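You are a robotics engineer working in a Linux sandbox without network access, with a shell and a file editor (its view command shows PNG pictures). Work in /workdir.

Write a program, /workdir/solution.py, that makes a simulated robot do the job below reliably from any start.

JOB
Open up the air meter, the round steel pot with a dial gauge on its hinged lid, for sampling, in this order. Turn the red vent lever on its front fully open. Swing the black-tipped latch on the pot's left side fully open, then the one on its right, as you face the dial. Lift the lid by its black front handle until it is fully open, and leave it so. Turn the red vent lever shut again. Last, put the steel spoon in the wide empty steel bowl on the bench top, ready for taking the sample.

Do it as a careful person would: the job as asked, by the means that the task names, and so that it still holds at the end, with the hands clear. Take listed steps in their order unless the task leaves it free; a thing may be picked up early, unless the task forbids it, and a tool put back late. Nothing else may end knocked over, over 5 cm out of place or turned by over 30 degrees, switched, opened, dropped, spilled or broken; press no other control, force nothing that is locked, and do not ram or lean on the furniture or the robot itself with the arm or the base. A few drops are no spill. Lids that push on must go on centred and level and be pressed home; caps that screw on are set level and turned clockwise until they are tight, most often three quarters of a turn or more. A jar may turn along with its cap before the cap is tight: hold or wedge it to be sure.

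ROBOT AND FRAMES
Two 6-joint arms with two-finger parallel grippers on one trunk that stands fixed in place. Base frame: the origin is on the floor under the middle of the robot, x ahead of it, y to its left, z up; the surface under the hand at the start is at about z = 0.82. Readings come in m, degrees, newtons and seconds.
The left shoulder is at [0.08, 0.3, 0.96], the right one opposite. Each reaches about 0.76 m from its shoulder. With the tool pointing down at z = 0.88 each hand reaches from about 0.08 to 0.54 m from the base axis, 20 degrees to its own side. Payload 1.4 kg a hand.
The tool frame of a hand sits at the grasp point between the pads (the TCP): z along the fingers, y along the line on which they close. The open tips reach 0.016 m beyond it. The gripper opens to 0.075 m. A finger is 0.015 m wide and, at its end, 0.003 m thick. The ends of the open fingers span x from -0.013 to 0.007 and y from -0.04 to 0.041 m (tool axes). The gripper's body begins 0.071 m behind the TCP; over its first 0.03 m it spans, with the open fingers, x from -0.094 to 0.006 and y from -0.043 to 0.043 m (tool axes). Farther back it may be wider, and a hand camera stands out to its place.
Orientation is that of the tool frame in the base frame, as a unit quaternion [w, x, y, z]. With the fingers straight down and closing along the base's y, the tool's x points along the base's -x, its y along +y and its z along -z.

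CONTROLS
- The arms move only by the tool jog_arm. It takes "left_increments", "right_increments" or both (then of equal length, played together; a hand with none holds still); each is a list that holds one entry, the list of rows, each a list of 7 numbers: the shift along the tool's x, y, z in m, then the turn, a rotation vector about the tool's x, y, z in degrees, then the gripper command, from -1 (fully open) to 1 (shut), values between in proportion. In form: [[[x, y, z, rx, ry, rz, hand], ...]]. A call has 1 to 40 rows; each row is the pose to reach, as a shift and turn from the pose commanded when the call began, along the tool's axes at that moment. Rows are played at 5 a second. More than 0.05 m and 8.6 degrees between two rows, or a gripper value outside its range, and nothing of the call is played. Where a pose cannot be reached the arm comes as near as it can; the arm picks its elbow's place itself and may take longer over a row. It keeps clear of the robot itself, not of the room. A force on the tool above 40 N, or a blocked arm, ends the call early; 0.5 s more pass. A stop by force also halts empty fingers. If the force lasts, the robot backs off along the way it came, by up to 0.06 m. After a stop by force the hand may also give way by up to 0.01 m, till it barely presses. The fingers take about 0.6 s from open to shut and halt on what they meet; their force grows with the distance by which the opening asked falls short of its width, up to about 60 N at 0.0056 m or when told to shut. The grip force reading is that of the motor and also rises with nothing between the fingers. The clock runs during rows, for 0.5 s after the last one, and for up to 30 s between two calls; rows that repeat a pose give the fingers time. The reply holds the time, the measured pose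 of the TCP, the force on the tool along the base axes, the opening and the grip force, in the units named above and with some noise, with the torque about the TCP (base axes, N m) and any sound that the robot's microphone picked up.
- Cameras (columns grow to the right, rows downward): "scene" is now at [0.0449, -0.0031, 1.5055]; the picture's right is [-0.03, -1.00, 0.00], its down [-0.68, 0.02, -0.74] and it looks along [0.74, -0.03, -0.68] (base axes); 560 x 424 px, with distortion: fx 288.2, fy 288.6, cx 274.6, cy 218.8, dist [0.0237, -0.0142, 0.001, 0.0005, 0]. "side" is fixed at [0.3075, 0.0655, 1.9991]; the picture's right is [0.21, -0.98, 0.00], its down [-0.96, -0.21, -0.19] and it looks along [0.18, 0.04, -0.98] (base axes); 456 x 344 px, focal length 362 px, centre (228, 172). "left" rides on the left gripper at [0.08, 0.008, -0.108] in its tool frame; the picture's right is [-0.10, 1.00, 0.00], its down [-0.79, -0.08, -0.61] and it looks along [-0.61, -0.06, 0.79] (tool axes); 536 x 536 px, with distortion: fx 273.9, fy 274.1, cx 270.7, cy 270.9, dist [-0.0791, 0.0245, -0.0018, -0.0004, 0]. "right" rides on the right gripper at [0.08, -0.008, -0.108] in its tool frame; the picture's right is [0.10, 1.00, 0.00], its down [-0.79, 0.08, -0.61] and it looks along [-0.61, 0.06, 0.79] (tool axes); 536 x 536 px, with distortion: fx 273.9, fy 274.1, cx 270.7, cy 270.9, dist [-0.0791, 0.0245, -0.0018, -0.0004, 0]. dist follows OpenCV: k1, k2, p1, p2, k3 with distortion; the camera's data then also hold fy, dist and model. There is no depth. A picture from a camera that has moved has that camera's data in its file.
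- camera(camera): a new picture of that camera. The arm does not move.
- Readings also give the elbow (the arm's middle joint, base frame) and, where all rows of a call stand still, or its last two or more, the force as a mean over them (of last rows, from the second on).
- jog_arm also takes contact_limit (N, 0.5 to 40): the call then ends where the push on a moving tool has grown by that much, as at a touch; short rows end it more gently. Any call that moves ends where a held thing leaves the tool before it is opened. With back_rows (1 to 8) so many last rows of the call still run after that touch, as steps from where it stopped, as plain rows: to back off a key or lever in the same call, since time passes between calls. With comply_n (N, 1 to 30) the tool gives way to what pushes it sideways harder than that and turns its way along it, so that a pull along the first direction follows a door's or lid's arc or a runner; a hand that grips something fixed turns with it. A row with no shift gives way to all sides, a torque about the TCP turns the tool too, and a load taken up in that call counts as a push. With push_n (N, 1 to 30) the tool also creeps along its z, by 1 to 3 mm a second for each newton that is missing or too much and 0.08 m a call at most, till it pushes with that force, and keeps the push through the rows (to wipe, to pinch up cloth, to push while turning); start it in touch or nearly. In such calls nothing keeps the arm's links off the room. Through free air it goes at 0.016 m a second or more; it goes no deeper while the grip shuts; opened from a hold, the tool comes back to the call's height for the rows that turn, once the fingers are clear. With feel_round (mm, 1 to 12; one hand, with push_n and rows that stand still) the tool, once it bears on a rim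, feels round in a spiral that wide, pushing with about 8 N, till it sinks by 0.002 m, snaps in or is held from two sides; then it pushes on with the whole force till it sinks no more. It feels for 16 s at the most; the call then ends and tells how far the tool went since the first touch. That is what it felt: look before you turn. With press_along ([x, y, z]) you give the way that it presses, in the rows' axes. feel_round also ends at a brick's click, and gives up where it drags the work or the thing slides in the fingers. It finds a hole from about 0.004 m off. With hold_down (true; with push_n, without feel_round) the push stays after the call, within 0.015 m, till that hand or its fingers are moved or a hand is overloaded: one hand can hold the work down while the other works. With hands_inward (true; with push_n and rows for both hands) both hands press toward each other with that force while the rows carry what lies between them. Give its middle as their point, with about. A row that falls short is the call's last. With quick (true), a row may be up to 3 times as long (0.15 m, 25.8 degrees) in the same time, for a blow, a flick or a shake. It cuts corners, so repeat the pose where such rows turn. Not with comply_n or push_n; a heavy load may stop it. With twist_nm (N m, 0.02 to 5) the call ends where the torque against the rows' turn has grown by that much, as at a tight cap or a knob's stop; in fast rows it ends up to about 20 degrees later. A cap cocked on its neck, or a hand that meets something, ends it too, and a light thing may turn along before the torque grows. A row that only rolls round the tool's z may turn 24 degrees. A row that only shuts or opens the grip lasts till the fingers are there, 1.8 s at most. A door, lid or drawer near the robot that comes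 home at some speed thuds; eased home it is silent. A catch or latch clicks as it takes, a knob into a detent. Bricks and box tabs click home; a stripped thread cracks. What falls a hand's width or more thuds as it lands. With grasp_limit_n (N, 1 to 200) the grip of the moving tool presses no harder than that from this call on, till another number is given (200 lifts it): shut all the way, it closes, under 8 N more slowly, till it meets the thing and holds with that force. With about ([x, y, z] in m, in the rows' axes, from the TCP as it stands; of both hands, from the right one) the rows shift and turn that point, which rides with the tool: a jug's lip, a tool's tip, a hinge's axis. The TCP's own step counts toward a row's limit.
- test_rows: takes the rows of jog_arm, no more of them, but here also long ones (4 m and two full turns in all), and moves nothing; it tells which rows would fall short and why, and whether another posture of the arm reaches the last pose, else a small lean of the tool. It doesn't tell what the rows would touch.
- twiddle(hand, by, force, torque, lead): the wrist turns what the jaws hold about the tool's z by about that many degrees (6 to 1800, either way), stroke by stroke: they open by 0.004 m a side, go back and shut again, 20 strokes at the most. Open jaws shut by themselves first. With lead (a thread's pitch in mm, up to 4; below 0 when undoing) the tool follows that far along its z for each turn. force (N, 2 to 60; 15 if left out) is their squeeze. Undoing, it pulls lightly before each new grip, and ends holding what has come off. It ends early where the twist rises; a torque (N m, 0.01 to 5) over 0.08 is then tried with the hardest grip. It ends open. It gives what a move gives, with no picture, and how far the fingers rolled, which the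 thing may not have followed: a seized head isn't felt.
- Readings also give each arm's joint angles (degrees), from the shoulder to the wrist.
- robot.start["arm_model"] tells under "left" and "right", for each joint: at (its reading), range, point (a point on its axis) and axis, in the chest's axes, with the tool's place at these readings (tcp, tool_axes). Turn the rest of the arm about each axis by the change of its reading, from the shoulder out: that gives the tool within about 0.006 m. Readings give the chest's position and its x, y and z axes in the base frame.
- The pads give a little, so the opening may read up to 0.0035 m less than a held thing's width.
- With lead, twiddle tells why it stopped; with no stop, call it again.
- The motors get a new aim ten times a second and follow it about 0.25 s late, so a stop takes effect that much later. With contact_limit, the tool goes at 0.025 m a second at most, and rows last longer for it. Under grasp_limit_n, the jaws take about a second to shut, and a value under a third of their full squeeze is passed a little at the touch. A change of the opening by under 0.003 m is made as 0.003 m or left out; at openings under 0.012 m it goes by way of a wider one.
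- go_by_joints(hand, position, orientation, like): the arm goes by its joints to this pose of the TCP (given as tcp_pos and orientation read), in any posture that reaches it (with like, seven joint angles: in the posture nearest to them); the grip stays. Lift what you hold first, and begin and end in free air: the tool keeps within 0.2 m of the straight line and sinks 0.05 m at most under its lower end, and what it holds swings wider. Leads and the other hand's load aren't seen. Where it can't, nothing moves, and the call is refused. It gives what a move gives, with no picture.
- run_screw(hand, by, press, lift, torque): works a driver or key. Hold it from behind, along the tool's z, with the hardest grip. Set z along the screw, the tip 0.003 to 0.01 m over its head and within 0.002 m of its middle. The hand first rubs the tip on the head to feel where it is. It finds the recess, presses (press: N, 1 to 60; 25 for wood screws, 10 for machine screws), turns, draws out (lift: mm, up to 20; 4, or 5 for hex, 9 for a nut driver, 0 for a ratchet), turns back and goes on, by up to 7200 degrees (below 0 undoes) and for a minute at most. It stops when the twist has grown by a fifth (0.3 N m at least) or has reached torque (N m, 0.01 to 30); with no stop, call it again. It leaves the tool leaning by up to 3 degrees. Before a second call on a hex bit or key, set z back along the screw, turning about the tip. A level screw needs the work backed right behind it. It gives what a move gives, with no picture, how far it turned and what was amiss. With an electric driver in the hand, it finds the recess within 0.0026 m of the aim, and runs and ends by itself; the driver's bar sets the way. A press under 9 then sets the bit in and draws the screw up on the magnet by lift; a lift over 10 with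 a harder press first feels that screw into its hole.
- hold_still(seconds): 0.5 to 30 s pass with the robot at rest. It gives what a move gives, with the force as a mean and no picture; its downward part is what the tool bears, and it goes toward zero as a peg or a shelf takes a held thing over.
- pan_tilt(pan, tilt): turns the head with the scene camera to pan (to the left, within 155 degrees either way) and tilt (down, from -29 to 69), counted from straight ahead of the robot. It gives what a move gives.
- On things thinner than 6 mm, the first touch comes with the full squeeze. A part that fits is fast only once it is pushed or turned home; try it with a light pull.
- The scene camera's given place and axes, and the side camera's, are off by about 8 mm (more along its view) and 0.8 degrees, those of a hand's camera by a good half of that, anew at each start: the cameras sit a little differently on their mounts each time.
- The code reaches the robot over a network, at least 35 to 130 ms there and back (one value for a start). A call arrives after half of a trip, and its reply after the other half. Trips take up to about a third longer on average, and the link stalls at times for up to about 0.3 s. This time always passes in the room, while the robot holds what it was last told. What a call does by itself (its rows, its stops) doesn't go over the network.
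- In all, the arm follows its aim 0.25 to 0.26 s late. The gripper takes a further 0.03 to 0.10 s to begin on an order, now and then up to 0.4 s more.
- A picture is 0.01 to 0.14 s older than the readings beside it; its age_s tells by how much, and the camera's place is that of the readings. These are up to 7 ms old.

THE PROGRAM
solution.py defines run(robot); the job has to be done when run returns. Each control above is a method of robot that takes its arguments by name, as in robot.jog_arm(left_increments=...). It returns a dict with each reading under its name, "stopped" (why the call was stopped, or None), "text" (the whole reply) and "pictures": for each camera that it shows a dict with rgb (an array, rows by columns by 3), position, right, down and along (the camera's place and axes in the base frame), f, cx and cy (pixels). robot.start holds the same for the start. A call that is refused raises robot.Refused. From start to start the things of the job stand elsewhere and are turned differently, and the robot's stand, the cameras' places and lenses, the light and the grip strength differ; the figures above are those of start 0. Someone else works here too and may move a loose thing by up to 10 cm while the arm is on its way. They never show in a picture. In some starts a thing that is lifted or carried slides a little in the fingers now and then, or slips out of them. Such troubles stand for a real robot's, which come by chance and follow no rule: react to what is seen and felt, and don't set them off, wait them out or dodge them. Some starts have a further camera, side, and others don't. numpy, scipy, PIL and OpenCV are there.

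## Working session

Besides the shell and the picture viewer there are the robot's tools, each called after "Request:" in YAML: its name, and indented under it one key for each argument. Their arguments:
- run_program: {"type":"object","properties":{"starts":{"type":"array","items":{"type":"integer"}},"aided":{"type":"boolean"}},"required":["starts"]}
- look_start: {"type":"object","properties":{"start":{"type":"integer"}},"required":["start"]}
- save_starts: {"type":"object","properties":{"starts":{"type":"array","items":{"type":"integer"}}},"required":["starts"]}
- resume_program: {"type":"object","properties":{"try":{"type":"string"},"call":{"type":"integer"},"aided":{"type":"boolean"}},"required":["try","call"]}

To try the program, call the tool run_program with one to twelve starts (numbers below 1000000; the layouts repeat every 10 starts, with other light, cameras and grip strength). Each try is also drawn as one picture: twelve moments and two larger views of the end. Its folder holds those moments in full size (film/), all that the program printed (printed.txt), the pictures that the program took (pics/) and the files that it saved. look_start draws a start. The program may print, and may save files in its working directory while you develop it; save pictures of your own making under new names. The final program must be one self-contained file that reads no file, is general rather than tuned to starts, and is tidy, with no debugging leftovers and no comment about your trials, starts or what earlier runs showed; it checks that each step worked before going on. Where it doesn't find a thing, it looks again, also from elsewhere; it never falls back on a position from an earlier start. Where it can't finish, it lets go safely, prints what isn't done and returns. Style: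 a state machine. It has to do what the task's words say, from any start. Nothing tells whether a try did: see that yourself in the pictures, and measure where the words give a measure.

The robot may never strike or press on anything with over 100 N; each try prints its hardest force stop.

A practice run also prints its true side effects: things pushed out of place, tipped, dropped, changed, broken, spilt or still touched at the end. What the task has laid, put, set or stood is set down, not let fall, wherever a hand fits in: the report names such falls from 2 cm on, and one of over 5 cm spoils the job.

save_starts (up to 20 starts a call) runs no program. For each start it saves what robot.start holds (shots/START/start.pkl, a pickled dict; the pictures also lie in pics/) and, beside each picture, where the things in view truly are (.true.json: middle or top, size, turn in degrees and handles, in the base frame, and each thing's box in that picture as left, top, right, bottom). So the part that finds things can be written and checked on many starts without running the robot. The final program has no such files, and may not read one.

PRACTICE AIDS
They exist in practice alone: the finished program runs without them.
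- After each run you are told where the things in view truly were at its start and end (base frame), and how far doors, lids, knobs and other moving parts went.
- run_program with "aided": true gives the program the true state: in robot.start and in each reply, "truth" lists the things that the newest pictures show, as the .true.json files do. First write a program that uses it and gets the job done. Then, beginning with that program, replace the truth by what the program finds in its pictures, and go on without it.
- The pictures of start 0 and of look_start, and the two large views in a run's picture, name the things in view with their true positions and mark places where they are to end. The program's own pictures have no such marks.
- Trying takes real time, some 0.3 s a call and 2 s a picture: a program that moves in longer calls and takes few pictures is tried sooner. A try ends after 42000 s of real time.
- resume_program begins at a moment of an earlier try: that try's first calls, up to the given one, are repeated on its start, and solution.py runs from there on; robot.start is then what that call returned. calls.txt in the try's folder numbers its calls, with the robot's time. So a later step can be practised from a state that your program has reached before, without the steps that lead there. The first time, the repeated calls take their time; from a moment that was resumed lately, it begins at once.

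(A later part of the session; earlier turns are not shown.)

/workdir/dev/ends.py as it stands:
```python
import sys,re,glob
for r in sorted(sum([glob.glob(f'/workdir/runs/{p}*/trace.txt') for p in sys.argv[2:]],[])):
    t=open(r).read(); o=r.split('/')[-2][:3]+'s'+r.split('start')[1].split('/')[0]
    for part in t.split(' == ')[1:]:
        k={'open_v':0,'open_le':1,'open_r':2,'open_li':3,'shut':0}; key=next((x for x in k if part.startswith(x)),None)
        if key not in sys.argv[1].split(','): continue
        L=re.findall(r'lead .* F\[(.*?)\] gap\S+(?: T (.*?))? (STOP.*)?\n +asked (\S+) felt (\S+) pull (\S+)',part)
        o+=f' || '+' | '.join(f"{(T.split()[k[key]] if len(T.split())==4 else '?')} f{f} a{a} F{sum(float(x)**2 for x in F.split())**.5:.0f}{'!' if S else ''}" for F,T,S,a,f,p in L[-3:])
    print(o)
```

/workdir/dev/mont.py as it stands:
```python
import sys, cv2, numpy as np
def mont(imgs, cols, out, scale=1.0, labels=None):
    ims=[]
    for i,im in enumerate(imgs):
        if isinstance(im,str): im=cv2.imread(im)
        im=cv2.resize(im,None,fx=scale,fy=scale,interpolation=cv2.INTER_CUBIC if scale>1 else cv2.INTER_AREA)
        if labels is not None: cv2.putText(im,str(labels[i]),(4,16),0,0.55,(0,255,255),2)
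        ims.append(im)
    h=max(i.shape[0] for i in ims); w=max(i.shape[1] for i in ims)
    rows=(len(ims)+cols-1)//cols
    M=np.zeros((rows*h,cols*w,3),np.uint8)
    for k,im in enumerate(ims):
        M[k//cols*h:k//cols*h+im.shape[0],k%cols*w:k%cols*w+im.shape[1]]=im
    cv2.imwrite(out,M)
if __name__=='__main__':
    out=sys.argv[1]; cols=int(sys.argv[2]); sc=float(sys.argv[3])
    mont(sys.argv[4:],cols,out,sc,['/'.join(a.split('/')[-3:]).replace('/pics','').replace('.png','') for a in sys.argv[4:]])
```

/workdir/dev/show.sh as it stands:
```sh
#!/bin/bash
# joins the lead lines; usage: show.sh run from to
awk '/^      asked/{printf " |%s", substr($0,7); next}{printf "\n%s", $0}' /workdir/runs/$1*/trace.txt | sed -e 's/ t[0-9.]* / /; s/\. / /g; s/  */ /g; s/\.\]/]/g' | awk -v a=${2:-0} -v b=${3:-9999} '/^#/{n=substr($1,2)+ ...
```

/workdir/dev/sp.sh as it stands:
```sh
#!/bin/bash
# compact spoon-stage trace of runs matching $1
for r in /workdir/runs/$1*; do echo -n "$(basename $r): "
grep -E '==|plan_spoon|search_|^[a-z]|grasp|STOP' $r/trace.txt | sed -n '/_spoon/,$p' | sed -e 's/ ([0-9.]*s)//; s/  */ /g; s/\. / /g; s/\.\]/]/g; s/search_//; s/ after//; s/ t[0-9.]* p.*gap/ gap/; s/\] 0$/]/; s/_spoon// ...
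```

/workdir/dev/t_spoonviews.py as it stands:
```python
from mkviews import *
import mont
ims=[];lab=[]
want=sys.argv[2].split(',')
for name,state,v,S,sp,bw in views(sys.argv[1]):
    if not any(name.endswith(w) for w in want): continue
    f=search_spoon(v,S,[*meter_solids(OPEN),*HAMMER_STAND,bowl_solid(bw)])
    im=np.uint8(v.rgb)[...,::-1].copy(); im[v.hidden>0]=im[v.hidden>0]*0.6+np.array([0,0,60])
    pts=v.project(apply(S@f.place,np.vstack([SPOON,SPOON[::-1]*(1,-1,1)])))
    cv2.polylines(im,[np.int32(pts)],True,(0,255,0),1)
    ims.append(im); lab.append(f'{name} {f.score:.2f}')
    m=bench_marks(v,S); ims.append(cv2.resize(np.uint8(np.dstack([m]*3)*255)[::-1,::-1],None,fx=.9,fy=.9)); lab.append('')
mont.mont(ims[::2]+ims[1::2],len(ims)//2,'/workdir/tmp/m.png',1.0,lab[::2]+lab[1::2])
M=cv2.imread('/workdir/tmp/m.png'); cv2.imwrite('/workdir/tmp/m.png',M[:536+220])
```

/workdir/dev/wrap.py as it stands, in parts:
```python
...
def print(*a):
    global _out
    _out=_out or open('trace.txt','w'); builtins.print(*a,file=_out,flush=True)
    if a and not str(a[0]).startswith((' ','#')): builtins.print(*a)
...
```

Request:
run_program:
  starts: [42,53,44,45,46,48,49]

```text
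start 42: the program ran to its end; ended at 305 s after 188 calls; force stops 0; side effects: none; picture: runs/020_start42/film.png
truly, at the start (base frame, m): air content meter petcock middle [0.437, 0.05, 0.983], turned to 0.0 degrees (shut 0.0, open 90.0); air content meter left clamp middle [0.58, 0.184, 1.016], turned to 0.0 degrees (shut 0.0, open 60.0); air content meter right clamp middle [0.58, -0.084, 1.016], turned to 0.0 degrees (shut 0.0, open 60.0); air content meter lid middle [0.577, 0.048, 1.082], turned to -0.0 degrees (shut 0.0, open 80.0); sampling spoon middle [0.522, -0.15, 0.829], turned 10.0 degrees; weighing bowl middle [0.578, -0.337, 0.86], turned 61.0 degrees; rag middle [0.614, 0.31, 0.826], its own corners [[0.607, 0.36, 0.821], [0.527, 0.297, 0.821], [0.576, 0.235, 0.821], [0.706, 0.276, 0.821]], 68% lying open; air content meter main valve button middle [0.54, 0.115, 1.095], slid to -0.0 (shut 0.0, open 0.004); island south second drawer middle [0.537, -0.5, 0.673], slid to 0.0 (shut 0.0, open 0.26); island south first drawer middle [0.537, 0.05, 0.673], slid to 0.0 (shut 0.0, open 0.26); air content meter gauge needle middle [0.522, 0.055, 1.16], turned to -0.0 degrees (shut 0.0, open 270.0)
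truly, at the end (base frame, m): air content meter petcock middle [0.437, 0.05, 0.983], turned to -0.0 degrees (shut 0.0, open 90.0); air content meter left clamp middle [0.58, 0.233, 0.969], turned to 60.0 degrees (shut 0.0, open 60.0); air content meter right clamp middle [0.58, -0.133, 0.969], turned to 60.0 degrees (shut 0.0, open 60.0); air content meter lid middle [0.716, 0.048, 1.194], turned to 80.0 degrees (shut 0.0, open 80.0); sampling spoon middle [0.572, -0.364, 0.874], turned 77.0 degrees; weighing bowl middle [0.578, -0.337, 0.86], turned 61.0 degrees; rag middle [0.614, 0.31, 0.826], its own corners [[0.607, 0.36, 0.821], [0.527, 0.297, 0.821], [0.576, 0.235, 0.821], [0.706, 0.276, 0.821]], 68% lying open; island south second drawer middle [0.537, -0.5, 0.673], slid to 0.0 (shut 0.0, open 0.26)
truly, parts that move: air content meter petcock turns from 0 (shut) to 90 (open) degrees: 0 at the start, 0 to 90 on the way, -0 at the end; air content meter left clamp turns from 0 (shut) to 60 (open) degrees: 0 at the start, 0 to 60 on the way, 60 at the end; air content meter right clamp turns from 0 (shut) to 60 (open) degrees: 0 at the start, 0 to 60 on the way, 60 at the end; air content meter lid turns from 0 (shut) to 80 (open) degrees: -0 at the start, -0 to 80 on the way, 80 at the end; air content meter main valve button slides from 0 (shut) to 4 (open) mm: -0 at the start, -0 to -0 on the way, -0 at the end; island south second drawer slides from 0 (shut) to 260 (open) mm: 0 at the start, 0 to 0 on the way, 0 at the end; island south first drawer slides from 0 (shut) to 260 (open) mm: 0 at the start, 0 to 0 on the way, 0 at the end; air content meter gauge needle turns from 0 (shut) to 270 (open) degrees: -0 at the start, -0 to -0 on the way, -0 at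 the end
The air meter is open, its vent is shut and the spoon is in the bowl.

start 53: the program ran to its end; ended at 1008 s after 302 calls; force stops 0; side effects: none; picture: runs/020_start53/film.png
truly, at the start (base frame, m): air content meter petcock middle [0.415, 0.557, 0.983], turned to 0.0 degrees (shut 0.0, open 90.0); air content meter left clamp middle [0.422, 0.752, 1.016], turned to 0.0 degrees (shut 0.0, open 60.0); air content meter right clamp middle [0.611, 0.563, 1.016], turned to 0.0 degrees (shut 0.0, open 60.0); air content meter lid middle [0.515, 0.654, 1.082], turned to -0.0 degrees (shut 0.0, open 80.0); sampling spoon middle [0.614, 0.497, 0.829], turned -139.0 degrees; weighing bowl middle [0.765, 0.277, 0.86], turned -45.0 degrees; rag middle [0.356, 0.865, 0.826], its own corners [[0.316, 0.896, 0.821], [0.304, 0.795, 0.821], [0.383, 0.785, 0.821], [0.445, 0.907, 0.821]], 68% lying open; air content meter main valve button middle [0.442, 0.675, 1.095], slid to -0.0 (shut 0.0, open 0.004); island south first drawer middle [0.486, 0.627, 0.673], slid to 0.0 (shut 0.0, open 0.26)
truly, at the end (base frame, m): air content meter petcock middle [0.415, 0.557, 0.983], turned to -0.0 degrees (shut 0.0, open 90.0); air content meter left clamp middle [0.387, 0.787, 0.969], turned to 60.0 degrees (shut 0.0, open 60.0); air content meter right clamp middle [0.646, 0.528, 0.969], turned to 60.0 degrees (shut 0.0, open 60.0); air content meter lid middle [0.613, 0.752, 1.194], turned to 80.0 degrees (shut 0.0, open 80.0); sampling spoon middle [0.64, 0.527, 0.829], turned -108.0 degrees; weighing bowl middle [0.765, 0.277, 0.86], turned -45.0 degrees
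truly, parts that move: air content meter petcock turns from 0 (shut) to 90 (open) degrees: 0 at the start, 0 to 90 on the way, -0 at the end; air content meter left clamp turns from 0 (shut) to 60 (open) degrees: 0 at the start, 0 to 60 on the way, 60 at the end; air content meter right clamp turns from 0 (shut) to 60 (open) degrees: 0 at the start, 0 to 60 on the way, 60 at the end; air content meter lid turns from 0 (shut) to 80 (open) degrees: -0 at the start, -0 to 80 on the way, 80 at the end; air content meter main valve button slides from 0 (shut) to 4 (open) mm: -0 at the start, -0 to -0 on the way, -0 at the end; island south first drawer slides from 0 (shut) to 260 (open) mm: 0 at the start, 0 to 0 on the way, 0 at the end; air content meter pump lever turns from -28 (shut) to 0 (open) degrees: -28 at the start, -28 to -28 on the way, -28 at the end; air content meter gauge needle turns from 0 (shut) to 270 (open) degrees: -0 at the start, -0 to -0 on the way, -0 at the end
Setback in take_spoon: the spoon is not in the fingers
Setback in take_spoon: no arm can take the spoon to the bowl
Setback in take_spoon: no arm can take the spoon to the bowl
Setback in take_spoon: no arm can take the spoon to the bowl
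Setback in take_spoon: no arm can take the spoon to the bowl
Setback in take_spoon: no arm can take the spoon to the bowl
Setback in take_spoon: no arm can take the spoon to the bowl
Setback in take_spoon: no arm can take the spoon to the bowl
Setback in take_spoon: no arm can take the spoon to the bowl
Setback in take_spoon: no arm can take the spoon to the bowl
Setback in take_spoon: no arm can take the spoon to the bowl
Setback in take_spoon: no arm can take the spoon to the bowl
Setback in take_spoon: no arm can take the spoon to the bowl
Setback in take_spoon: no arm can take the spoon to the bowl
Setback in take_spoon: no arm can take the spoon to the bowl
Not done: put the spoon in the bowl; make sure that the meter has stayed as it was left

start 44: the program ran to its end; ended at 345 s after 188 calls; force stops 0; side effects: none; picture: runs/020_start44/film.png
truly, at the start (base frame, m): air content meter petcock middle [0.415, 0.557, 0.983], turned to 0.0 degrees (shut 0.0, open 90.0); air content meter left clamp middle [0.422, 0.752, 1.016], turned to 0.0 degrees (shut 0.0, open 60.0); air content meter right clamp middle [0.611, 0.563, 1.016], turned to 0.0 degrees (shut 0.0, open 60.0); air content meter lid middle [0.515, 0.654, 1.082], turned to -0.0 degrees (shut 0.0, open 80.0); sampling spoon middle [0.643, 0.419, 0.829], turned -128.0 degrees; weighing bowl middle [0.801, 0.31, 0.86], turned -137.0 degrees; rag middle [0.356, 0.865, 0.826], its own corners [[0.316, 0.896, 0.821], [0.304, 0.795, 0.821], [0.383, 0.785, 0.821], [0.445, 0.907, 0.821]], 68% lying open; air content meter main valve button middle [0.442, 0.675, 1.095], slid to -0.0 (shut 0.0, open 0.004); island south first drawer middle [0.486, 0.627, 0.673], slid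 to 0.0 (shut 0.0, open 0.26); porous stone middle [0.472, 0.585, 0.655], turned -86.0 degrees; air content meter gauge needle middle [0.472, 0.62, 1.16], turned to -0.0 degrees (shut 0.0, open 270.0)
truly, at the end (base frame, m): air content meter petcock middle [0.415, 0.557, 0.983], turned to 0.0 degrees (shut 0.0, open 90.0); air content meter left clamp middle [0.387, 0.787, 0.969], turned to 60.0 degrees (shut 0.0, open 60.0); air content meter right clamp middle [0.646, 0.528, 0.969], turned to 60.0 degrees (shut 0.0, open 60.0); air content meter lid middle [0.613, 0.752, 1.194], turned to 80.0 degrees (shut 0.0, open 80.0); sampling spoon middle [0.805, 0.299, 0.867], turned 153.0 degrees; weighing bowl middle [0.786, 0.303, 0.86], turned -143.0 degrees
truly, parts that move: air content meter petcock turns from 0 (shut) to 90 (open) degrees: 0 at the start, 0 to 90 on the way, 0 at the end; air content meter left clamp turns from 0 (shut) to 60 (open) degrees: 0 at the start, 0 to 60 on the way, 60 at the end; air content meter right clamp turns from 0 (shut) to 60 (open) degrees: 0 at the start, 0 to 60 on the way, 60 at the end; air content meter lid turns from 0 (shut) to 80 (open) degrees: -0 at the start, -0 to 80 on the way, 80 at the end; air content meter main valve button slides from 0 (shut) to 4 (open) mm: -0 at the start, -0 to -0 on the way, -0 at the end; island south first drawer slides from 0 (shut) to 260 (open) mm: 0 at the start, 0 to 0 on the way, 0 at the end; air content meter gauge needle turns from 0 (shut) to 270 (open) degrees: -0 at the start, -0 to -0 on the way, -0 at the end; air content meter pump lever turns from -28 (shut) to 0 (open) degrees: -28 at the start, -28 to -28 on the way, -28 at the end
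The air meter is open, its vent is shut and the spoon is in the bowl.

start 45: the program ran to its end; ended at 295 s after 191 calls; force stops 0; side effects: none; picture: runs/020_start45/film.png
truly, at the start (base frame, m): air content meter petcock middle [0.437, 0.05, 0.983], turned to 0.0 degrees (shut 0.0, open 90.0); air content meter left clamp middle [0.58, 0.184, 1.016], turned to 0.0 degrees (shut 0.0, open 60.0); air content meter right clamp middle [0.58, -0.084, 1.016], turned to 0.0 degrees (shut 0.0, open 60.0); air content meter lid middle [0.577, 0.048, 1.082], turned to -0.0 degrees (shut 0.0, open 80.0); sampling spoon middle [0.453, -0.171, 0.829], turned 129.0 degrees; weighing bowl middle [0.502, -0.398, 0.86], turned -84.0 degrees; rag middle [0.614, 0.31, 0.826], its own corners [[0.607, 0.36, 0.821], [0.527, 0.297, 0.821], [0.576, 0.235, 0.821], [0.706, 0.276, 0.821]], 68% lying open; air content meter main valve button middle [0.54, 0.115, 1.095], slid to -0.0 (shut 0.0, open 0.004); island south first drawer middle [0.537, 0.05, 0.673], slid to 0.0 (shut 0.0, open 0.26); porous stone middle [0.497, 0.03, 0.655], turned -131.0 degrees; island south second drawer middle [0.537, -0.5, 0.673], slid to 0.0 (shut 0.0, open 0.26)
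truly, at the end (base frame, m): air content meter petcock middle [0.437, 0.05, 0.983], turned to -0.0 degrees (shut 0.0, open 90.0); air content meter left clamp middle [0.58, 0.233, 0.969], turned to 60.0 degrees (shut 0.0, open 60.0); air content meter right clamp middle [0.58, -0.133, 0.969], turned to 60.0 degrees (shut 0.0, open 60.0); air content meter lid middle [0.716, 0.048, 1.194], turned to 80.0 degrees (shut 0.0, open 80.0); sampling spoon middle [0.528, -0.41, 0.875], turned 149.0 degrees; weighing bowl middle [0.502, -0.398, 0.86], turned -84.0 degrees; rag middle [0.614, 0.31, 0.826], its own corners [[0.607, 0.36, 0.821], [0.527, 0.297, 0.821], [0.576, 0.235, 0.821], [0.706, 0.276, 0.821]], 68% lying open; island south second drawer middle [0.537, -0.5, 0.673], slid to 0.0 (shut 0.0, open 0.26)
truly, parts that move: air content meter petcock turns from 0 (shut) to 90 (open) degrees: 0 at the start, 0 to 90 on the way, -0 at the end; air content meter left clamp turns from 0 (shut) to 60 (open) degrees: 0 at the start, 0 to 60 on the way, 60 at the end; air content meter right clamp turns from 0 (shut) to 60 (open) degrees: 0 at the start, 0 to 60 on the way, 60 at the end; air content meter lid turns from 0 (shut) to 80 (open) degrees: -0 at the start, -0 to 80 on the way, 80 at the end; air content meter main valve button slides from 0 (shut) to 4 (open) mm: -0 at the start, -0 to -0 on the way, -0 at the end; island south first drawer slides from 0 (shut) to 260 (open) mm: 0 at the start, 0 to 0 on the way, 0 at the end; island south second drawer slides from 0 (shut) to 260 (open) mm: 0 at the start, 0 to 0 on the way, 0 at the end; air content meter pump lever turns from -28 (shut) to 0 (open) degrees: -28 at the start, -28 to -28 on the way, -28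 at the end
The air meter is open, its vent is shut and the spoon is in the bowl.

start 46: the program ran to its end; ended at 312 s after 203 calls; force stops 0; side effects: none; picture: runs/020_start46/film.png
truly, at the start (base frame, m): air content meter petcock middle [0.437, 0.2, 0.983], turned to 0.0 degrees (shut 0.0, open 90.0); air content meter left clamp middle [0.58, 0.334, 1.016], turned to 0.0 degrees (shut 0.0, open 60.0); air content meter right clamp middle [0.58, 0.066, 1.016], turned to 0.0 degrees (shut 0.0, open 60.0); air content meter lid middle [0.577, 0.198, 1.082], turned to -0.0 degrees (shut 0.0, open 80.0); sampling spoon middle [0.459, 0.004, 0.829], turned -104.0 degrees; weighing bowl middle [0.51, -0.223, 0.86], turned 101.0 degrees; air content meter main valve button middle [0.54, 0.265, 1.095], slid to -0.0 (shut 0.0, open 0.004); island south second drawer middle [0.537, -0.35, 0.673], slid to 0.0 (shut 0.0, open 0.26); porous stone middle [0.497, 0.18, 0.655], turned -131.0 degrees; island south first drawer middle [0.537, 0.2, 0.673], slid to 0.0 (shut 0.0, open 0.26); rag middle [0.614, 0.46, 0.826], its own corners [[0.607, 0.51, 0.821], [0.527, 0.447, 0.821], [0.576, 0.385, 0.821], [0.706, 0.426, 0.821]], 68% lying open; air content meter gauge needle middle [0.522, 0.205, 1.16], turned to -0.0 degrees (shut 0.0, open 270.0); air content meter pump lever middle [0.499, 0.14, 1.249], turned to -28.0 degrees (shut -28.0, open 0.0)
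truly, at the end (base frame, m): air content meter petcock middle [0.437, 0.2, 0.983], turned to -0.0 degrees (shut 0.0, open 90.0); air content meter left clamp middle [0.58, 0.383, 0.969], turned to 60.0 degrees (shut 0.0, open 60.0); air content meter right clamp middle [0.58, 0.017, 0.969], turned to 60.0 degrees (shut 0.0, open 60.0); air content meter lid middle [0.716, 0.198, 1.194], turned to 80.0 degrees (shut 0.0, open 80.0); sampling spoon middle [0.618, -0.21, 0.873], turned -164.0 degrees; weighing bowl middle [0.598, -0.22, 0.86], turned 100.0 degrees; drop-hammer tester hammer middle [0.581, -0.45, 1.305], slid to 0.299 (shut -0.045, open 0.3); rag middle [0.614, 0.46, 0.826], its own corners [[0.607, 0.51, 0.821], [0.527, 0.447, 0.821], [0.576, 0.385, 0.821], [0.706, 0.426, 0.821]], 68% lying open; island south second drawer middle [0.537, -0.35, 0.673], slid to 0.0 (shut 0.0, open 0.26)
truly, parts that move: air content meter petcock turns from 0 (shut) to 90 (open) degrees: 0 at the start, 0 to 90 on the way, -0 at the end; air content meter left clamp turns from 0 (shut) to 60 (open) degrees: 0 at the start, 0 to 60 on the way, 60 at the end; air content meter right clamp turns from 0 (shut) to 60 (open) degrees: 0 at the start, 0 to 60 on the way, 60 at the end; air content meter lid turns from 0 (shut) to 80 (open) degrees: -0 at the start, -0 to 80 on the way, 80 at the end; air content meter main valve button slides from 0 (shut) to 4 (open) mm: -0 at the start, -0 to -0 on the way, -0 at the end; island south second drawer slides from 0 (shut) to 260 (open) mm: 0 at the start, 0 to 0 on the way, 0 at the end; island south first drawer slides from 0 (shut) to 260 (open) mm: 0 at the start, 0 to 0 on the way, 0 at the end; air content meter gauge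 needle turns from 0 (shut) to 270 (open) degrees: -0 at the start, -0 to -0 on the way, -0 at the end
The air meter is open, its vent is shut and the spoon is in the bowl.

start 48: the program ran to its end; ended at 302 s after 191 calls; force stops 1, the hardest at 45 N; side effects: none; picture: runs/020_start48/film.png
truly, at the start (base frame, m): air content meter petcock middle [0.437, 0.05, 0.983], turned to 0.0 degrees (shut 0.0, open 90.0); air content meter left clamp middle [0.58, 0.184, 1.016], turned to 0.0 degrees (shut 0.0, open 60.0); air content meter right clamp middle [0.58, -0.084, 1.016], turned to 0.0 degrees (shut 0.0, open 60.0); air content meter lid middle [0.577, 0.048, 1.082], turned to -0.0 degrees (shut 0.0, open 80.0); sampling spoon middle [0.484, -0.192, 0.829], turned -117.0 degrees; weighing bowl middle [0.487, -0.395, 0.86], turned -90.0 degrees; rag middle [0.614, 0.31, 0.826], its own corners [[0.607, 0.36, 0.821], [0.527, 0.297, 0.821], [0.576, 0.235, 0.821], [0.706, 0.276, 0.821]], 68% lying open; air content meter main valve button middle [0.54, 0.115, 1.095], slid to -0.0 (shut 0.0, open 0.004); porous stone middle [0.544, 0.107, 0.655], turned -23.0 degrees; island south first drawer middle [0.537, 0.05, 0.673], slid to 0.0 (shut 0.0, open 0.26); porous stone middle [0.497, 0.03, 0.655], turned -131.0 degrees; island south second drawer middle [0.537, -0.5, 0.673], slid to 0.0 (shut 0.0, open 0.26); air content meter gauge needle middle [0.522, 0.055, 1.16], turned to -0.0 degrees (shut 0.0, open 270.0)
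truly, at the end (base frame, m): air content meter petcock middle [0.437, 0.05, 0.983], turned to -0.0 degrees (shut 0.0, open 90.0); air content meter left clamp middle [0.58, 0.233, 0.969], turned to 60.0 degrees (shut 0.0, open 60.0); air content meter right clamp middle [0.58, -0.133, 0.969], turned to 60.0 degrees (shut 0.0, open 60.0); air content meter lid middle [0.716, 0.048, 1.194], turned to 80.0 degrees (shut 0.0, open 80.0); sampling spoon middle [0.508, -0.387, 0.872], turned -166.0 degrees; weighing bowl middle [0.487, -0.395, 0.86], turned -90.0 degrees; rag middle [0.614, 0.31, 0.826], its own corners [[0.607, 0.36, 0.821], [0.527, 0.297, 0.821], [0.576, 0.235, 0.821], [0.706, 0.276, 0.821]], 68% lying open
truly, parts that move: air content meter petcock turns from 0 (shut) to 90 (open) degrees: 0 at the start, 0 to 90 on the way, -0 at the end; air content meter left clamp turns from 0 (shut) to 60 (open) degrees: 0 at the start, 0 to 60 on the way, 60 at the end; air content meter right clamp turns from 0 (shut) to 60 (open) degrees: 0 at the start, 0 to 60 on the way, 60 at the end; air content meter lid turns from 0 (shut) to 80 (open) degrees: -0 at the start, -0 to 80 on the way, 80 at the end; air content meter main valve button slides from 0 (shut) to 4 (open) mm: -0 at the start, -0 to -0 on the way, -0 at the end; island south first drawer slides from 0 (shut) to 260 (open) mm: 0 at the start, 0 to 0 on the way, 0 at the end; island south second drawer slides from 0 (shut) to 260 (open) mm: 0 at the start, 0 to 0 on the way, 0 at the end; air content meter gauge needle turns from 0 (shut) to 270 (open) degrees: -0 at the start, -0 to -0 on the way, -0 at the end
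The air meter is open, its vent is shut and the spoon is in the bowl.

start 49: the program ran to its end; ended at 323 s after 192 calls; force stops 0; side effects: none; picture: runs/020_start49/film.png
truly, at the start (base frame, m): air content meter petcock middle [0.437, 0.15, 0.983], turned to 0.0 degrees (shut 0.0, open 90.0); air content meter left clamp middle [0.58, 0.284, 1.016], turned to 0.0 degrees (shut 0.0, open 60.0); air content meter right clamp middle [0.58, 0.016, 1.016], turned to 0.0 degrees (shut 0.0, open 60.0); air content meter lid middle [0.577, 0.148, 1.082], turned to -0.0 degrees (shut 0.0, open 80.0); sampling spoon middle [0.455, -0.093, 0.829], turned 83.0 degrees; weighing bowl middle [0.487, -0.295, 0.86], turned -90.0 degrees; air content meter main valve button middle [0.54, 0.215, 1.095], slid to -0.0 (shut 0.0, open 0.004); island south second drawer middle [0.537, -0.4, 0.673], slid to 0.0 (shut 0.0, open 0.26); rag middle [0.614, 0.41, 0.826], its own corners [[0.607, 0.46, 0.821], [0.527, 0.397, 0.821], [0.576, 0.335, 0.821], [0.706, 0.376, 0.821]], 68% lying open; porous stone middle [0.497, 0.13, 0.655], turned -131.0 degrees; porous stone middle [0.544, 0.207, 0.655], turned -23.0 degrees; island south first drawer middle [0.537, 0.15, 0.673], slid to 0.0 (shut 0.0, open 0.26); air content meter gauge needle middle [0.522, 0.155, 1.16], turned to -0.0 degrees (shut 0.0, open 270.0)
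truly, at the end (base frame, m): air content meter petcock middle [0.437, 0.15, 0.983], turned to -0.0 degrees (shut 0.0, open 90.0); air content meter left clamp middle [0.58, 0.333, 0.969], turned to 60.0 degrees (shut 0.0, open 60.0); air content meter right clamp middle [0.58, -0.033, 0.969], turned to 60.0 degrees (shut 0.0, open 60.0); air content meter lid middle [0.716, 0.148, 1.194], turned to 80.0 degrees (shut 0.0, open 80.0); sampling spoon middle [0.502, -0.311, 0.872], turned 163.0 degrees; weighing bowl middle [0.487, -0.295, 0.86], turned -90.0 degrees; rag middle [0.614, 0.41, 0.826], its own corners [[0.607, 0.46, 0.821], [0.527, 0.397, 0.821], [0.576, 0.335, 0.821], [0.706, 0.376, 0.821]], 68% lying open; drop-hammer tester hammer middle [0.581, -0.5, 1.305], slid to 0.299 (shut -0.045, open 0.3); island south second drawer middle [0.537, -0.4, 0.673], slid to 0.0 (shut 0.0, open 0.26)
truly, parts that move: air content meter petcock turns from 0 (shut) to 90 (open) degrees: 0 at the start, 0 to 90 on the way, -0 at the end; air content meter left clamp turns from 0 (shut) to 60 (open) degrees: 0 at the start, 0 to 60 on the way, 60 at the end; air content meter right clamp turns from 0 (shut) to 60 (open) degrees: 0 at the start, 0 to 60 on the way, 60 at the end; air content meter lid turns from 0 (shut) to 80 (open) degrees: -0 at the start, -0 to 80 on the way, 80 at the end; air content meter main valve button slides from 0 (shut) to 4 (open) mm: -0 at the start, -0 to -0 on the way, -0 at the end; island south second drawer slides from 0 (shut) to 260 (open) mm: 0 at the start, 0 to 0 on the way, 0 at the end; island south first drawer slides from 0 (shut) to 260 (open) mm: 0 at the start, 0 to 0 on the way, 0 at the end; air content meter gauge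 needle turns from 0 (shut) to 270 (open) degrees: -0 at the start, -0 to -0 on the way, -0 at the end
The air meter is open, its vent is shut and the spoon is in the bowl.
```

```bash
cd /workdir && dev/sp.sh 020_start53 | cut -c1-900; dev/sp.sh 020_start44; dev/sp.sh 020_start46; python dev/ends.py open_li 020; dev/show.sh 020_start48 | grep -B2 STOP | cut -c1-200; dev/show.sh 020_start53 158 174 | grep '^#' | cut -c1-120;  dev/show.sh 020_start44 168 186 | grep '^#'| cut -c1-120; ls runs/020_start53/pics | grep png | sed -n '15,26p' | tr '\n' ' '; ls runs/020_start44/pics | grep png | tail -8 | tr '\n' ' '
```

```text
020_start53:  == find 150; bowl 0.78 [-99 -444]; spoon 0.45 [-39 -174] 173; == inspect_bowl 153; bowl 0.81 [-94 -446]; == take 155; plan 3.0 left s8 lean-12 tilt45 f1 [-79 -174] 143; bowl 0.21 [-151 -51]; spoon 0.56 [-41 -182] 177; bowl 0.00 None; spoon 0.42 [-53 -176] 174;#165 grasp l gap0.0/12 STOP stopped in row 1 (left hand): the held thing left the tool; the commanded pose is now the measured one ; == recover 165; == find 172; bowl 0.77 [-93 -440]; spoon 0.58 [-5 -181] -150; == inspect_bowl 175; bowl 0.81 [-95 -447]; == take 177; == recover 177; == find 180; bowl 0.76 [-92 -446]; spoon 0.34 [-3 -191] 35; bowl 0.82 [-95 -446]; spoon 0.09 [-160 -398] 52; bowl 0.81 [-99 -442]; spoon 0.48 [-7 -172] -146; == inspect_bowl 187; bowl 0.82 [-95 -446]; == take 189; == recover 189; == find 192; bowl 0.36 [244 -521]; bowl 0.28 [193 259]; bowl 0.77 [-101 -444]; spoon 0.47 [-3 -175] -155; == insp
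020_start44:  == find 155; bowl 0.76 [-48 -445]; spoon 0.57 [-80 -257] -174; == inspect_bowl 158; bowl 0.79 [-43 -450]; == take 160; plan 2.6 left s-14 lean25 tilt27 f1 None; bowl 0.23 [-34 -393]; spoon 0.57 [-75 -259] -171; bowl 0.12 [-157 -197]; spoon 0.57 [-78 -260] -173;#170 grasp l gap2.0/33 ; == lay 170; bowl 0.40 [-34 -463]; bowl 0.67 [-51 -445]; bowl 0.00 None; == check_bowl 182; bowl 0.75 [-60 -439]; == check_meter 185;
020_start46:  == find 163; bowl 0.80 [-73 -421]; spoon 0.64 [-124 -192] -106; == inspect_bowl 166; bowl 0.75 [-74 -418]; == take 168; plan 5.4 right s12 lean0 tilt14 f1 None; bowl 0.27 [201 -94]; spoon 0.60 [-125 -192] -102; bowl 0.24 [-43 -156]; spoon 0.59 [-125 -194] -103;#180 grasp r gap5.7/30 ; == lay 180; bowl 0.32 [18 -418]; bowl 0.59 [13 -413]; == lay 185; bowl 0.29 [205 -504]; bowl 0.62 [12 -417]; bowl 0.00 None; == check_bowl 197; bowl 0.58 [23 -418]; == check_meter 200;
020s42 || ? f74.7 a74.1 F8 | ? f80.6 a79.7 F9 | ? f81.6 a81.2 F23
020s44 || ? f76.9 a76.5 F12 | ? f80.9 a80.6 F14 | ? f81.7 a81.5 F18
020s45 || ? f72.2 a71.6 F10 | ? f78.1 a77.2 F4 | ? f81.3 a80.6 F16
020s46 || ? f79.7 a79.2 F14 | ? f79.8 a80.6 F15 | ? f79.9 a80.6 F14
020s48 || ? f80.0 a79.2 F2 | ? f81.1 a80.6 F8 | ? f81.1 a81.7 F4!
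020s49 || ? f72.6 a71.4 F9 | ? f78.9 a77.6 F12 | ? f80.3 a80.6 F19
020s53 || ? f71.3 a70.9 F10 | ? f77.2 a76.3 F7 | ? f81.1 a80.6 F14
#130 lead l p[74 -3 521] e[-9 -7 10] r[0 -1 -1] F[-1 -1 2] gap11.5/22 |asked 79.2 felt 80.0 pull 3.8 off [-3 -3 0 -1 -1 0]
#131 lead l p[80 -3 522] e[-9 -5 8] r[0 -1 -0] F[-8 1 -2] gap11.3/21 |asked 80.6 felt 81.1 pull 3.0 off [-3 -3 0 -2 -2 0]
#132 lead l p[80 -4 522] e[-13 -4 7] r[0 1 0] F[-4 1 -1] gap11.3/22 STOP stopped in row 3 (left hand): the force on the tool passed its limit at 45 N (the readings are from after the stop); the comman
#158 view 
#159 glide l p[-104 -190 63] e[-1 -1 3] r[0 0 -1] F[-9 5 -0] gap49.8/0 
#160 view 
#161 open_to l p[-103 -190 63] e[-1 -1 3] r[-0 -0 -0] F[-3 3 0] gap33.8/0 
#162 glide l p[-90 -179 43] e[1 -2 6] r[-0 -1 0] F[4 -4 0] gap33.8/0 
#163 settle l p[-92 -175 35] e[-1 -1 4] r[-0 -0 0] F[2 -2 0] gap33.8/0 
#164 touch_down l p[-64 -176 23] e[15 -8 33] r[-2 -5 1] F[-6 4 5] gap33.8/0 
#165 grasp l p[-64 -175 17] e[15 -7 27] r[-2 -5 0] F[-1 -0 0] gap0.0/12 STOP stopped in row 1 (left hand): the held thin
#166 relax l p[-64 -175 17] e[-0 -0 -0] r[-0 0 0] F[-1 -1 -0] gap0.0/10 
#167 open_to l p[-63 -172 18] e[1 3 1] r[1 -0 0] F[0 -1 2] gap19.8/0 
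#168 glide l p[-156 -181 112] e[3 -1 -4] r[-0 1 -0] F[5 -3 0] gap20.0/0 
#169 pin_command l p[-157 -181 113] e[2 -0 -3] r[-0 1 -0] F[4 -3 1] gap20.0/0 
#170 travel l p[-373 193 204] e[2 2 2] r[0 -0 -0] F[3 -0 3] gap20.0/0 
#171 face 
#172 scene_view 
#173 travel l p[-154 -219 193] e[-3 -0 2] r[-1 -0 0] F[-6 5 -4] gap20.0/0 
#174 open_to l p[-154 -218 193] e[-2 0 2] r[-1 -0 0] F[1 0 0] gap74.8/0 
#168 settle l p[-83 -247 38] e[-1 3 3] r[-0 0 0] F[-6 4 0] gap33.7/0 
#169 touch_down l p[-67 -256 21] e[10 -4 30] r[-2 -3 0] F[-2 2 6] gap33.7/0 
#170 grasp l p[-67 -256 15] e[10 -3 24] r[-2 -3 0] F[-7 4 4] gap2.0/33 
#171 glide l p[-93 -240 99] e[-2 0 -15] r[1 1 0] F[7 -5 -1] gap2.0/33 
#172 travel l p[-45 -445 202] e[-1 4 1] r[0 1 0] F[2 -3 1] gap2.0/34 
#173 view 
#174 face 
#175 scene_view 
#176 glide l p[-45 -448 132] e[-1 1 7] r[-0 0 -0] F[2 -0 3] gap2.0/33 
#177 settle l p[-44 -448 122] e[-1 1 4] r[-0 1 -0] F[-0 1 2] gap2.0/33 
#178 view 
#179 glide l p[-43 -450 103] e[1 -0 10] r[-1 -0 -0] F[-1 2 2] gap2.0/34 
#180 open_to l p[-42 -449 102] e[1 0 9] r[-1 -0 0] F[1 -2 1] gap20.1/0 
#181 glide l p[-78 -415 89] e[2 1 -9] r[0 1 -0] F[6 -6 -2] gap20.1/0 
#182 glide l p[-44 -449 202] e[-1 1 8] r[-1 -0 0] F[-10 10 -1] gap20.1/0 
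#183 travel l p[-153 -341 191] e[1 -1 -5] r[0 -0 -0] F[10 -10 4] gap20.1/0 
#184 open_to l p[-153 -341 193] e[1 -1 -3] r[1 -0 -0] F[-1 1 -0] gap74.6/0 
#185 view 
#186 travel l p[-372 195 204] e[2 1 2] r[0 -0 -0] F[4 -0 3] gap74.6/0 
105_left.png 121_left.png 124_left.png 157_left.png 160_left.png 177_left.png 181_scene.png 183_left.png 187_left.png 189_left.png 202_scene.png 205_left.png 190_left.png 194_left.png 196_left.png 205_left.png 207_scene.png 210_left.png 217_left.png 221_scene.png 
```

```bash
cd /workdir/dev && python mkviews.py 020; python t_spoonviews.py '020_start53' 's53#158l,s53#160l'; cd ..; cat > solution.py <<'E'
import pickle
def run(robot):
    st,log=pickle.load(open('/workdir/runs/020_start53/log.pkl','rb'))
    def tell(n,d): print(n,(d.get('stopped') or '')[30:60],d.get('left_finger_gap'),[(t['centre'],t.get('yaw'),t.get('tilt')) for t in d.get('truth',[]) if t['name'].endswith('spoon')])
    tell(160,robot.start)
    for n in range(161,166):
        name,kw,_=log[n-1]; tell(n,getattr(robot,name)(**kw))
        if n>=163: tell(n,robot.camera(camera='left'))
E
```

```text
(no output)
```

View /workdir/tmp/m.png

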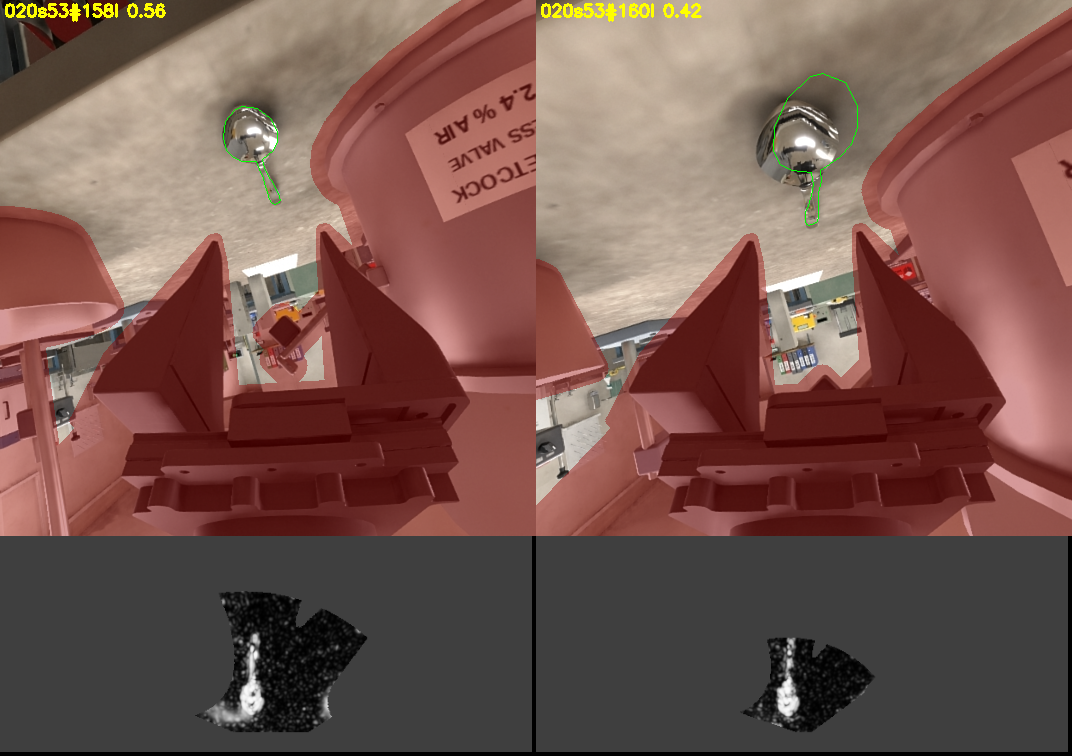

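Request:
resume_program:
  try: "020_start53"
  call: 160
  aided: true

```text
start 53: the program ran to its end; ended at 297 s after 8 calls; force stops 0; side effects: none; picture: runs/021_start53/film.png
truly, at the start (base frame, m): air content meter petcock middle [0.415, 0.557, 0.983], turned to 0.0 degrees (shut 0.0, open 90.0); air content meter left clamp middle [0.422, 0.752, 1.016], turned to 0.0 degrees (shut 0.0, open 60.0); air content meter right clamp middle [0.611, 0.563, 1.016], turned to 0.0 degrees (shut 0.0, open 60.0); air content meter lid middle [0.515, 0.654, 1.082], turned to -0.0 degrees (shut 0.0, open 80.0); sampling spoon middle [0.614, 0.497, 0.829], turned -139.0 degrees; weighing bowl middle [0.765, 0.277, 0.86], turned -45.0 degrees; rag middle [0.356, 0.865, 0.826], its own corners [[0.316, 0.896, 0.821], [0.304, 0.795, 0.821], [0.383, 0.785, 0.821], [0.445, 0.907, 0.821]], 68% lying open; air content meter main valve button middle [0.442, 0.675, 1.095], slid to -0.0 (shut 0.0, open 0.004); island south first drawer middle [0.486, 0.627, 0.673], slid to 0.0 (shut 0.0, open 0.26)
truly, at the end (base frame, m): air content meter petcock middle [0.415, 0.557, 0.983], turned to -0.0 degrees (shut 0.0, open 90.0); air content meter left clamp middle [0.387, 0.787, 0.969], turned to 60.0 degrees (shut 0.0, open 60.0); air content meter right clamp middle [0.646, 0.528, 0.969], turned to 60.0 degrees (shut 0.0, open 60.0); air content meter lid middle [0.613, 0.752, 1.194], turned to 80.0 degrees (shut 0.0, open 80.0); sampling spoon middle [0.641, 0.533, 0.829], turned -103.0 degrees; weighing bowl middle [0.765, 0.277, 0.86], turned -45.0 degrees; island south first drawer middle [0.486, 0.627, 0.673], slid to 0.0 (shut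 0.0, open 0.26); tape measure middle [0.884, 0.247, 0.682], turned -45.0 degrees; island south second drawer middle [0.875, 0.238, 0.673], slid to 0.0 (shut 0.0, open 0.26); rag middle [0.356, 0.865, 0.826], its own corners [[0.316, 0.896, 0.821], [0.304, 0.795, 0.821], [0.383, 0.785, 0.821], [0.445, 0.907, 0.821]], 68% lying open
truly, parts that move: air content meter petcock turns from 0 (shut) to 90 (open) degrees: 0 at the start, 0 to 90 on the way, -0 at the end; air content meter left clamp turns from 0 (shut) to 60 (open) degrees: 0 at the start, 0 to 60 on the way, 60 at the end; air content meter right clamp turns from 0 (shut) to 60 (open) degrees: 0 at the start, 0 to 60 on the way, 60 at the end; air content meter lid turns from 0 (shut) to 80 (open) degrees: -0 at the start, -0 to 80 on the way, 80 at the end; air content meter main valve button slides from 0 (shut) to 4 (open) mm: -0 at the start, -0 to -0 on the way, -0 at the end; island south first drawer slides from 0 (shut) to 260 (open) mm: 0 at the start, 0 to 0 on the way, 0 at the end; air content meter pump lever turns from -28 (shut) to 0 (open) degrees: -28 at the start, -28 to -28 on the way, -28 at the end; flow table plate slides from 0 (shut) to 12 (open) mm: -0 at the start, -0 to -0 on the way, -0 at the end
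160  0.0498 [([0.614, 0.497, 0.829], -139.0, 0)]
161  0.0338 [([0.614, 0.497, 0.829], -139.0, 0)]
162  0.0338 [([0.614, 0.497, 0.829], -139.0, 0)]
163  0.0338 [([0.614, 0.497, 0.829], -139.0, 0)]
163  None [([0.614, 0.497, 0.829], -139.0, 0)]
164  0.0338 [([0.638, 0.514, 0.829], -137.0, 14)]
164  None [([0.638, 0.514, 0.829], -137.0, 14)]
165 the held thing left the tool;  0.0 [([0.641, 0.533, 0.829], -103.0, 17)]
165  None [([0.641, 0.533, 0.829], -103.0, 17)]
```

```bash
cd /workdir && ls runs/021_start53/pics; python dev/mont.py tmp/m.png 3 0.85 $(ls runs/021_start53/pics/*left.png | tail -3)
```

```text
191_left.json
191_left.png
195_left.json
195_left.png
197_left.json
197_left.png
200_left.json
200_left.png
```

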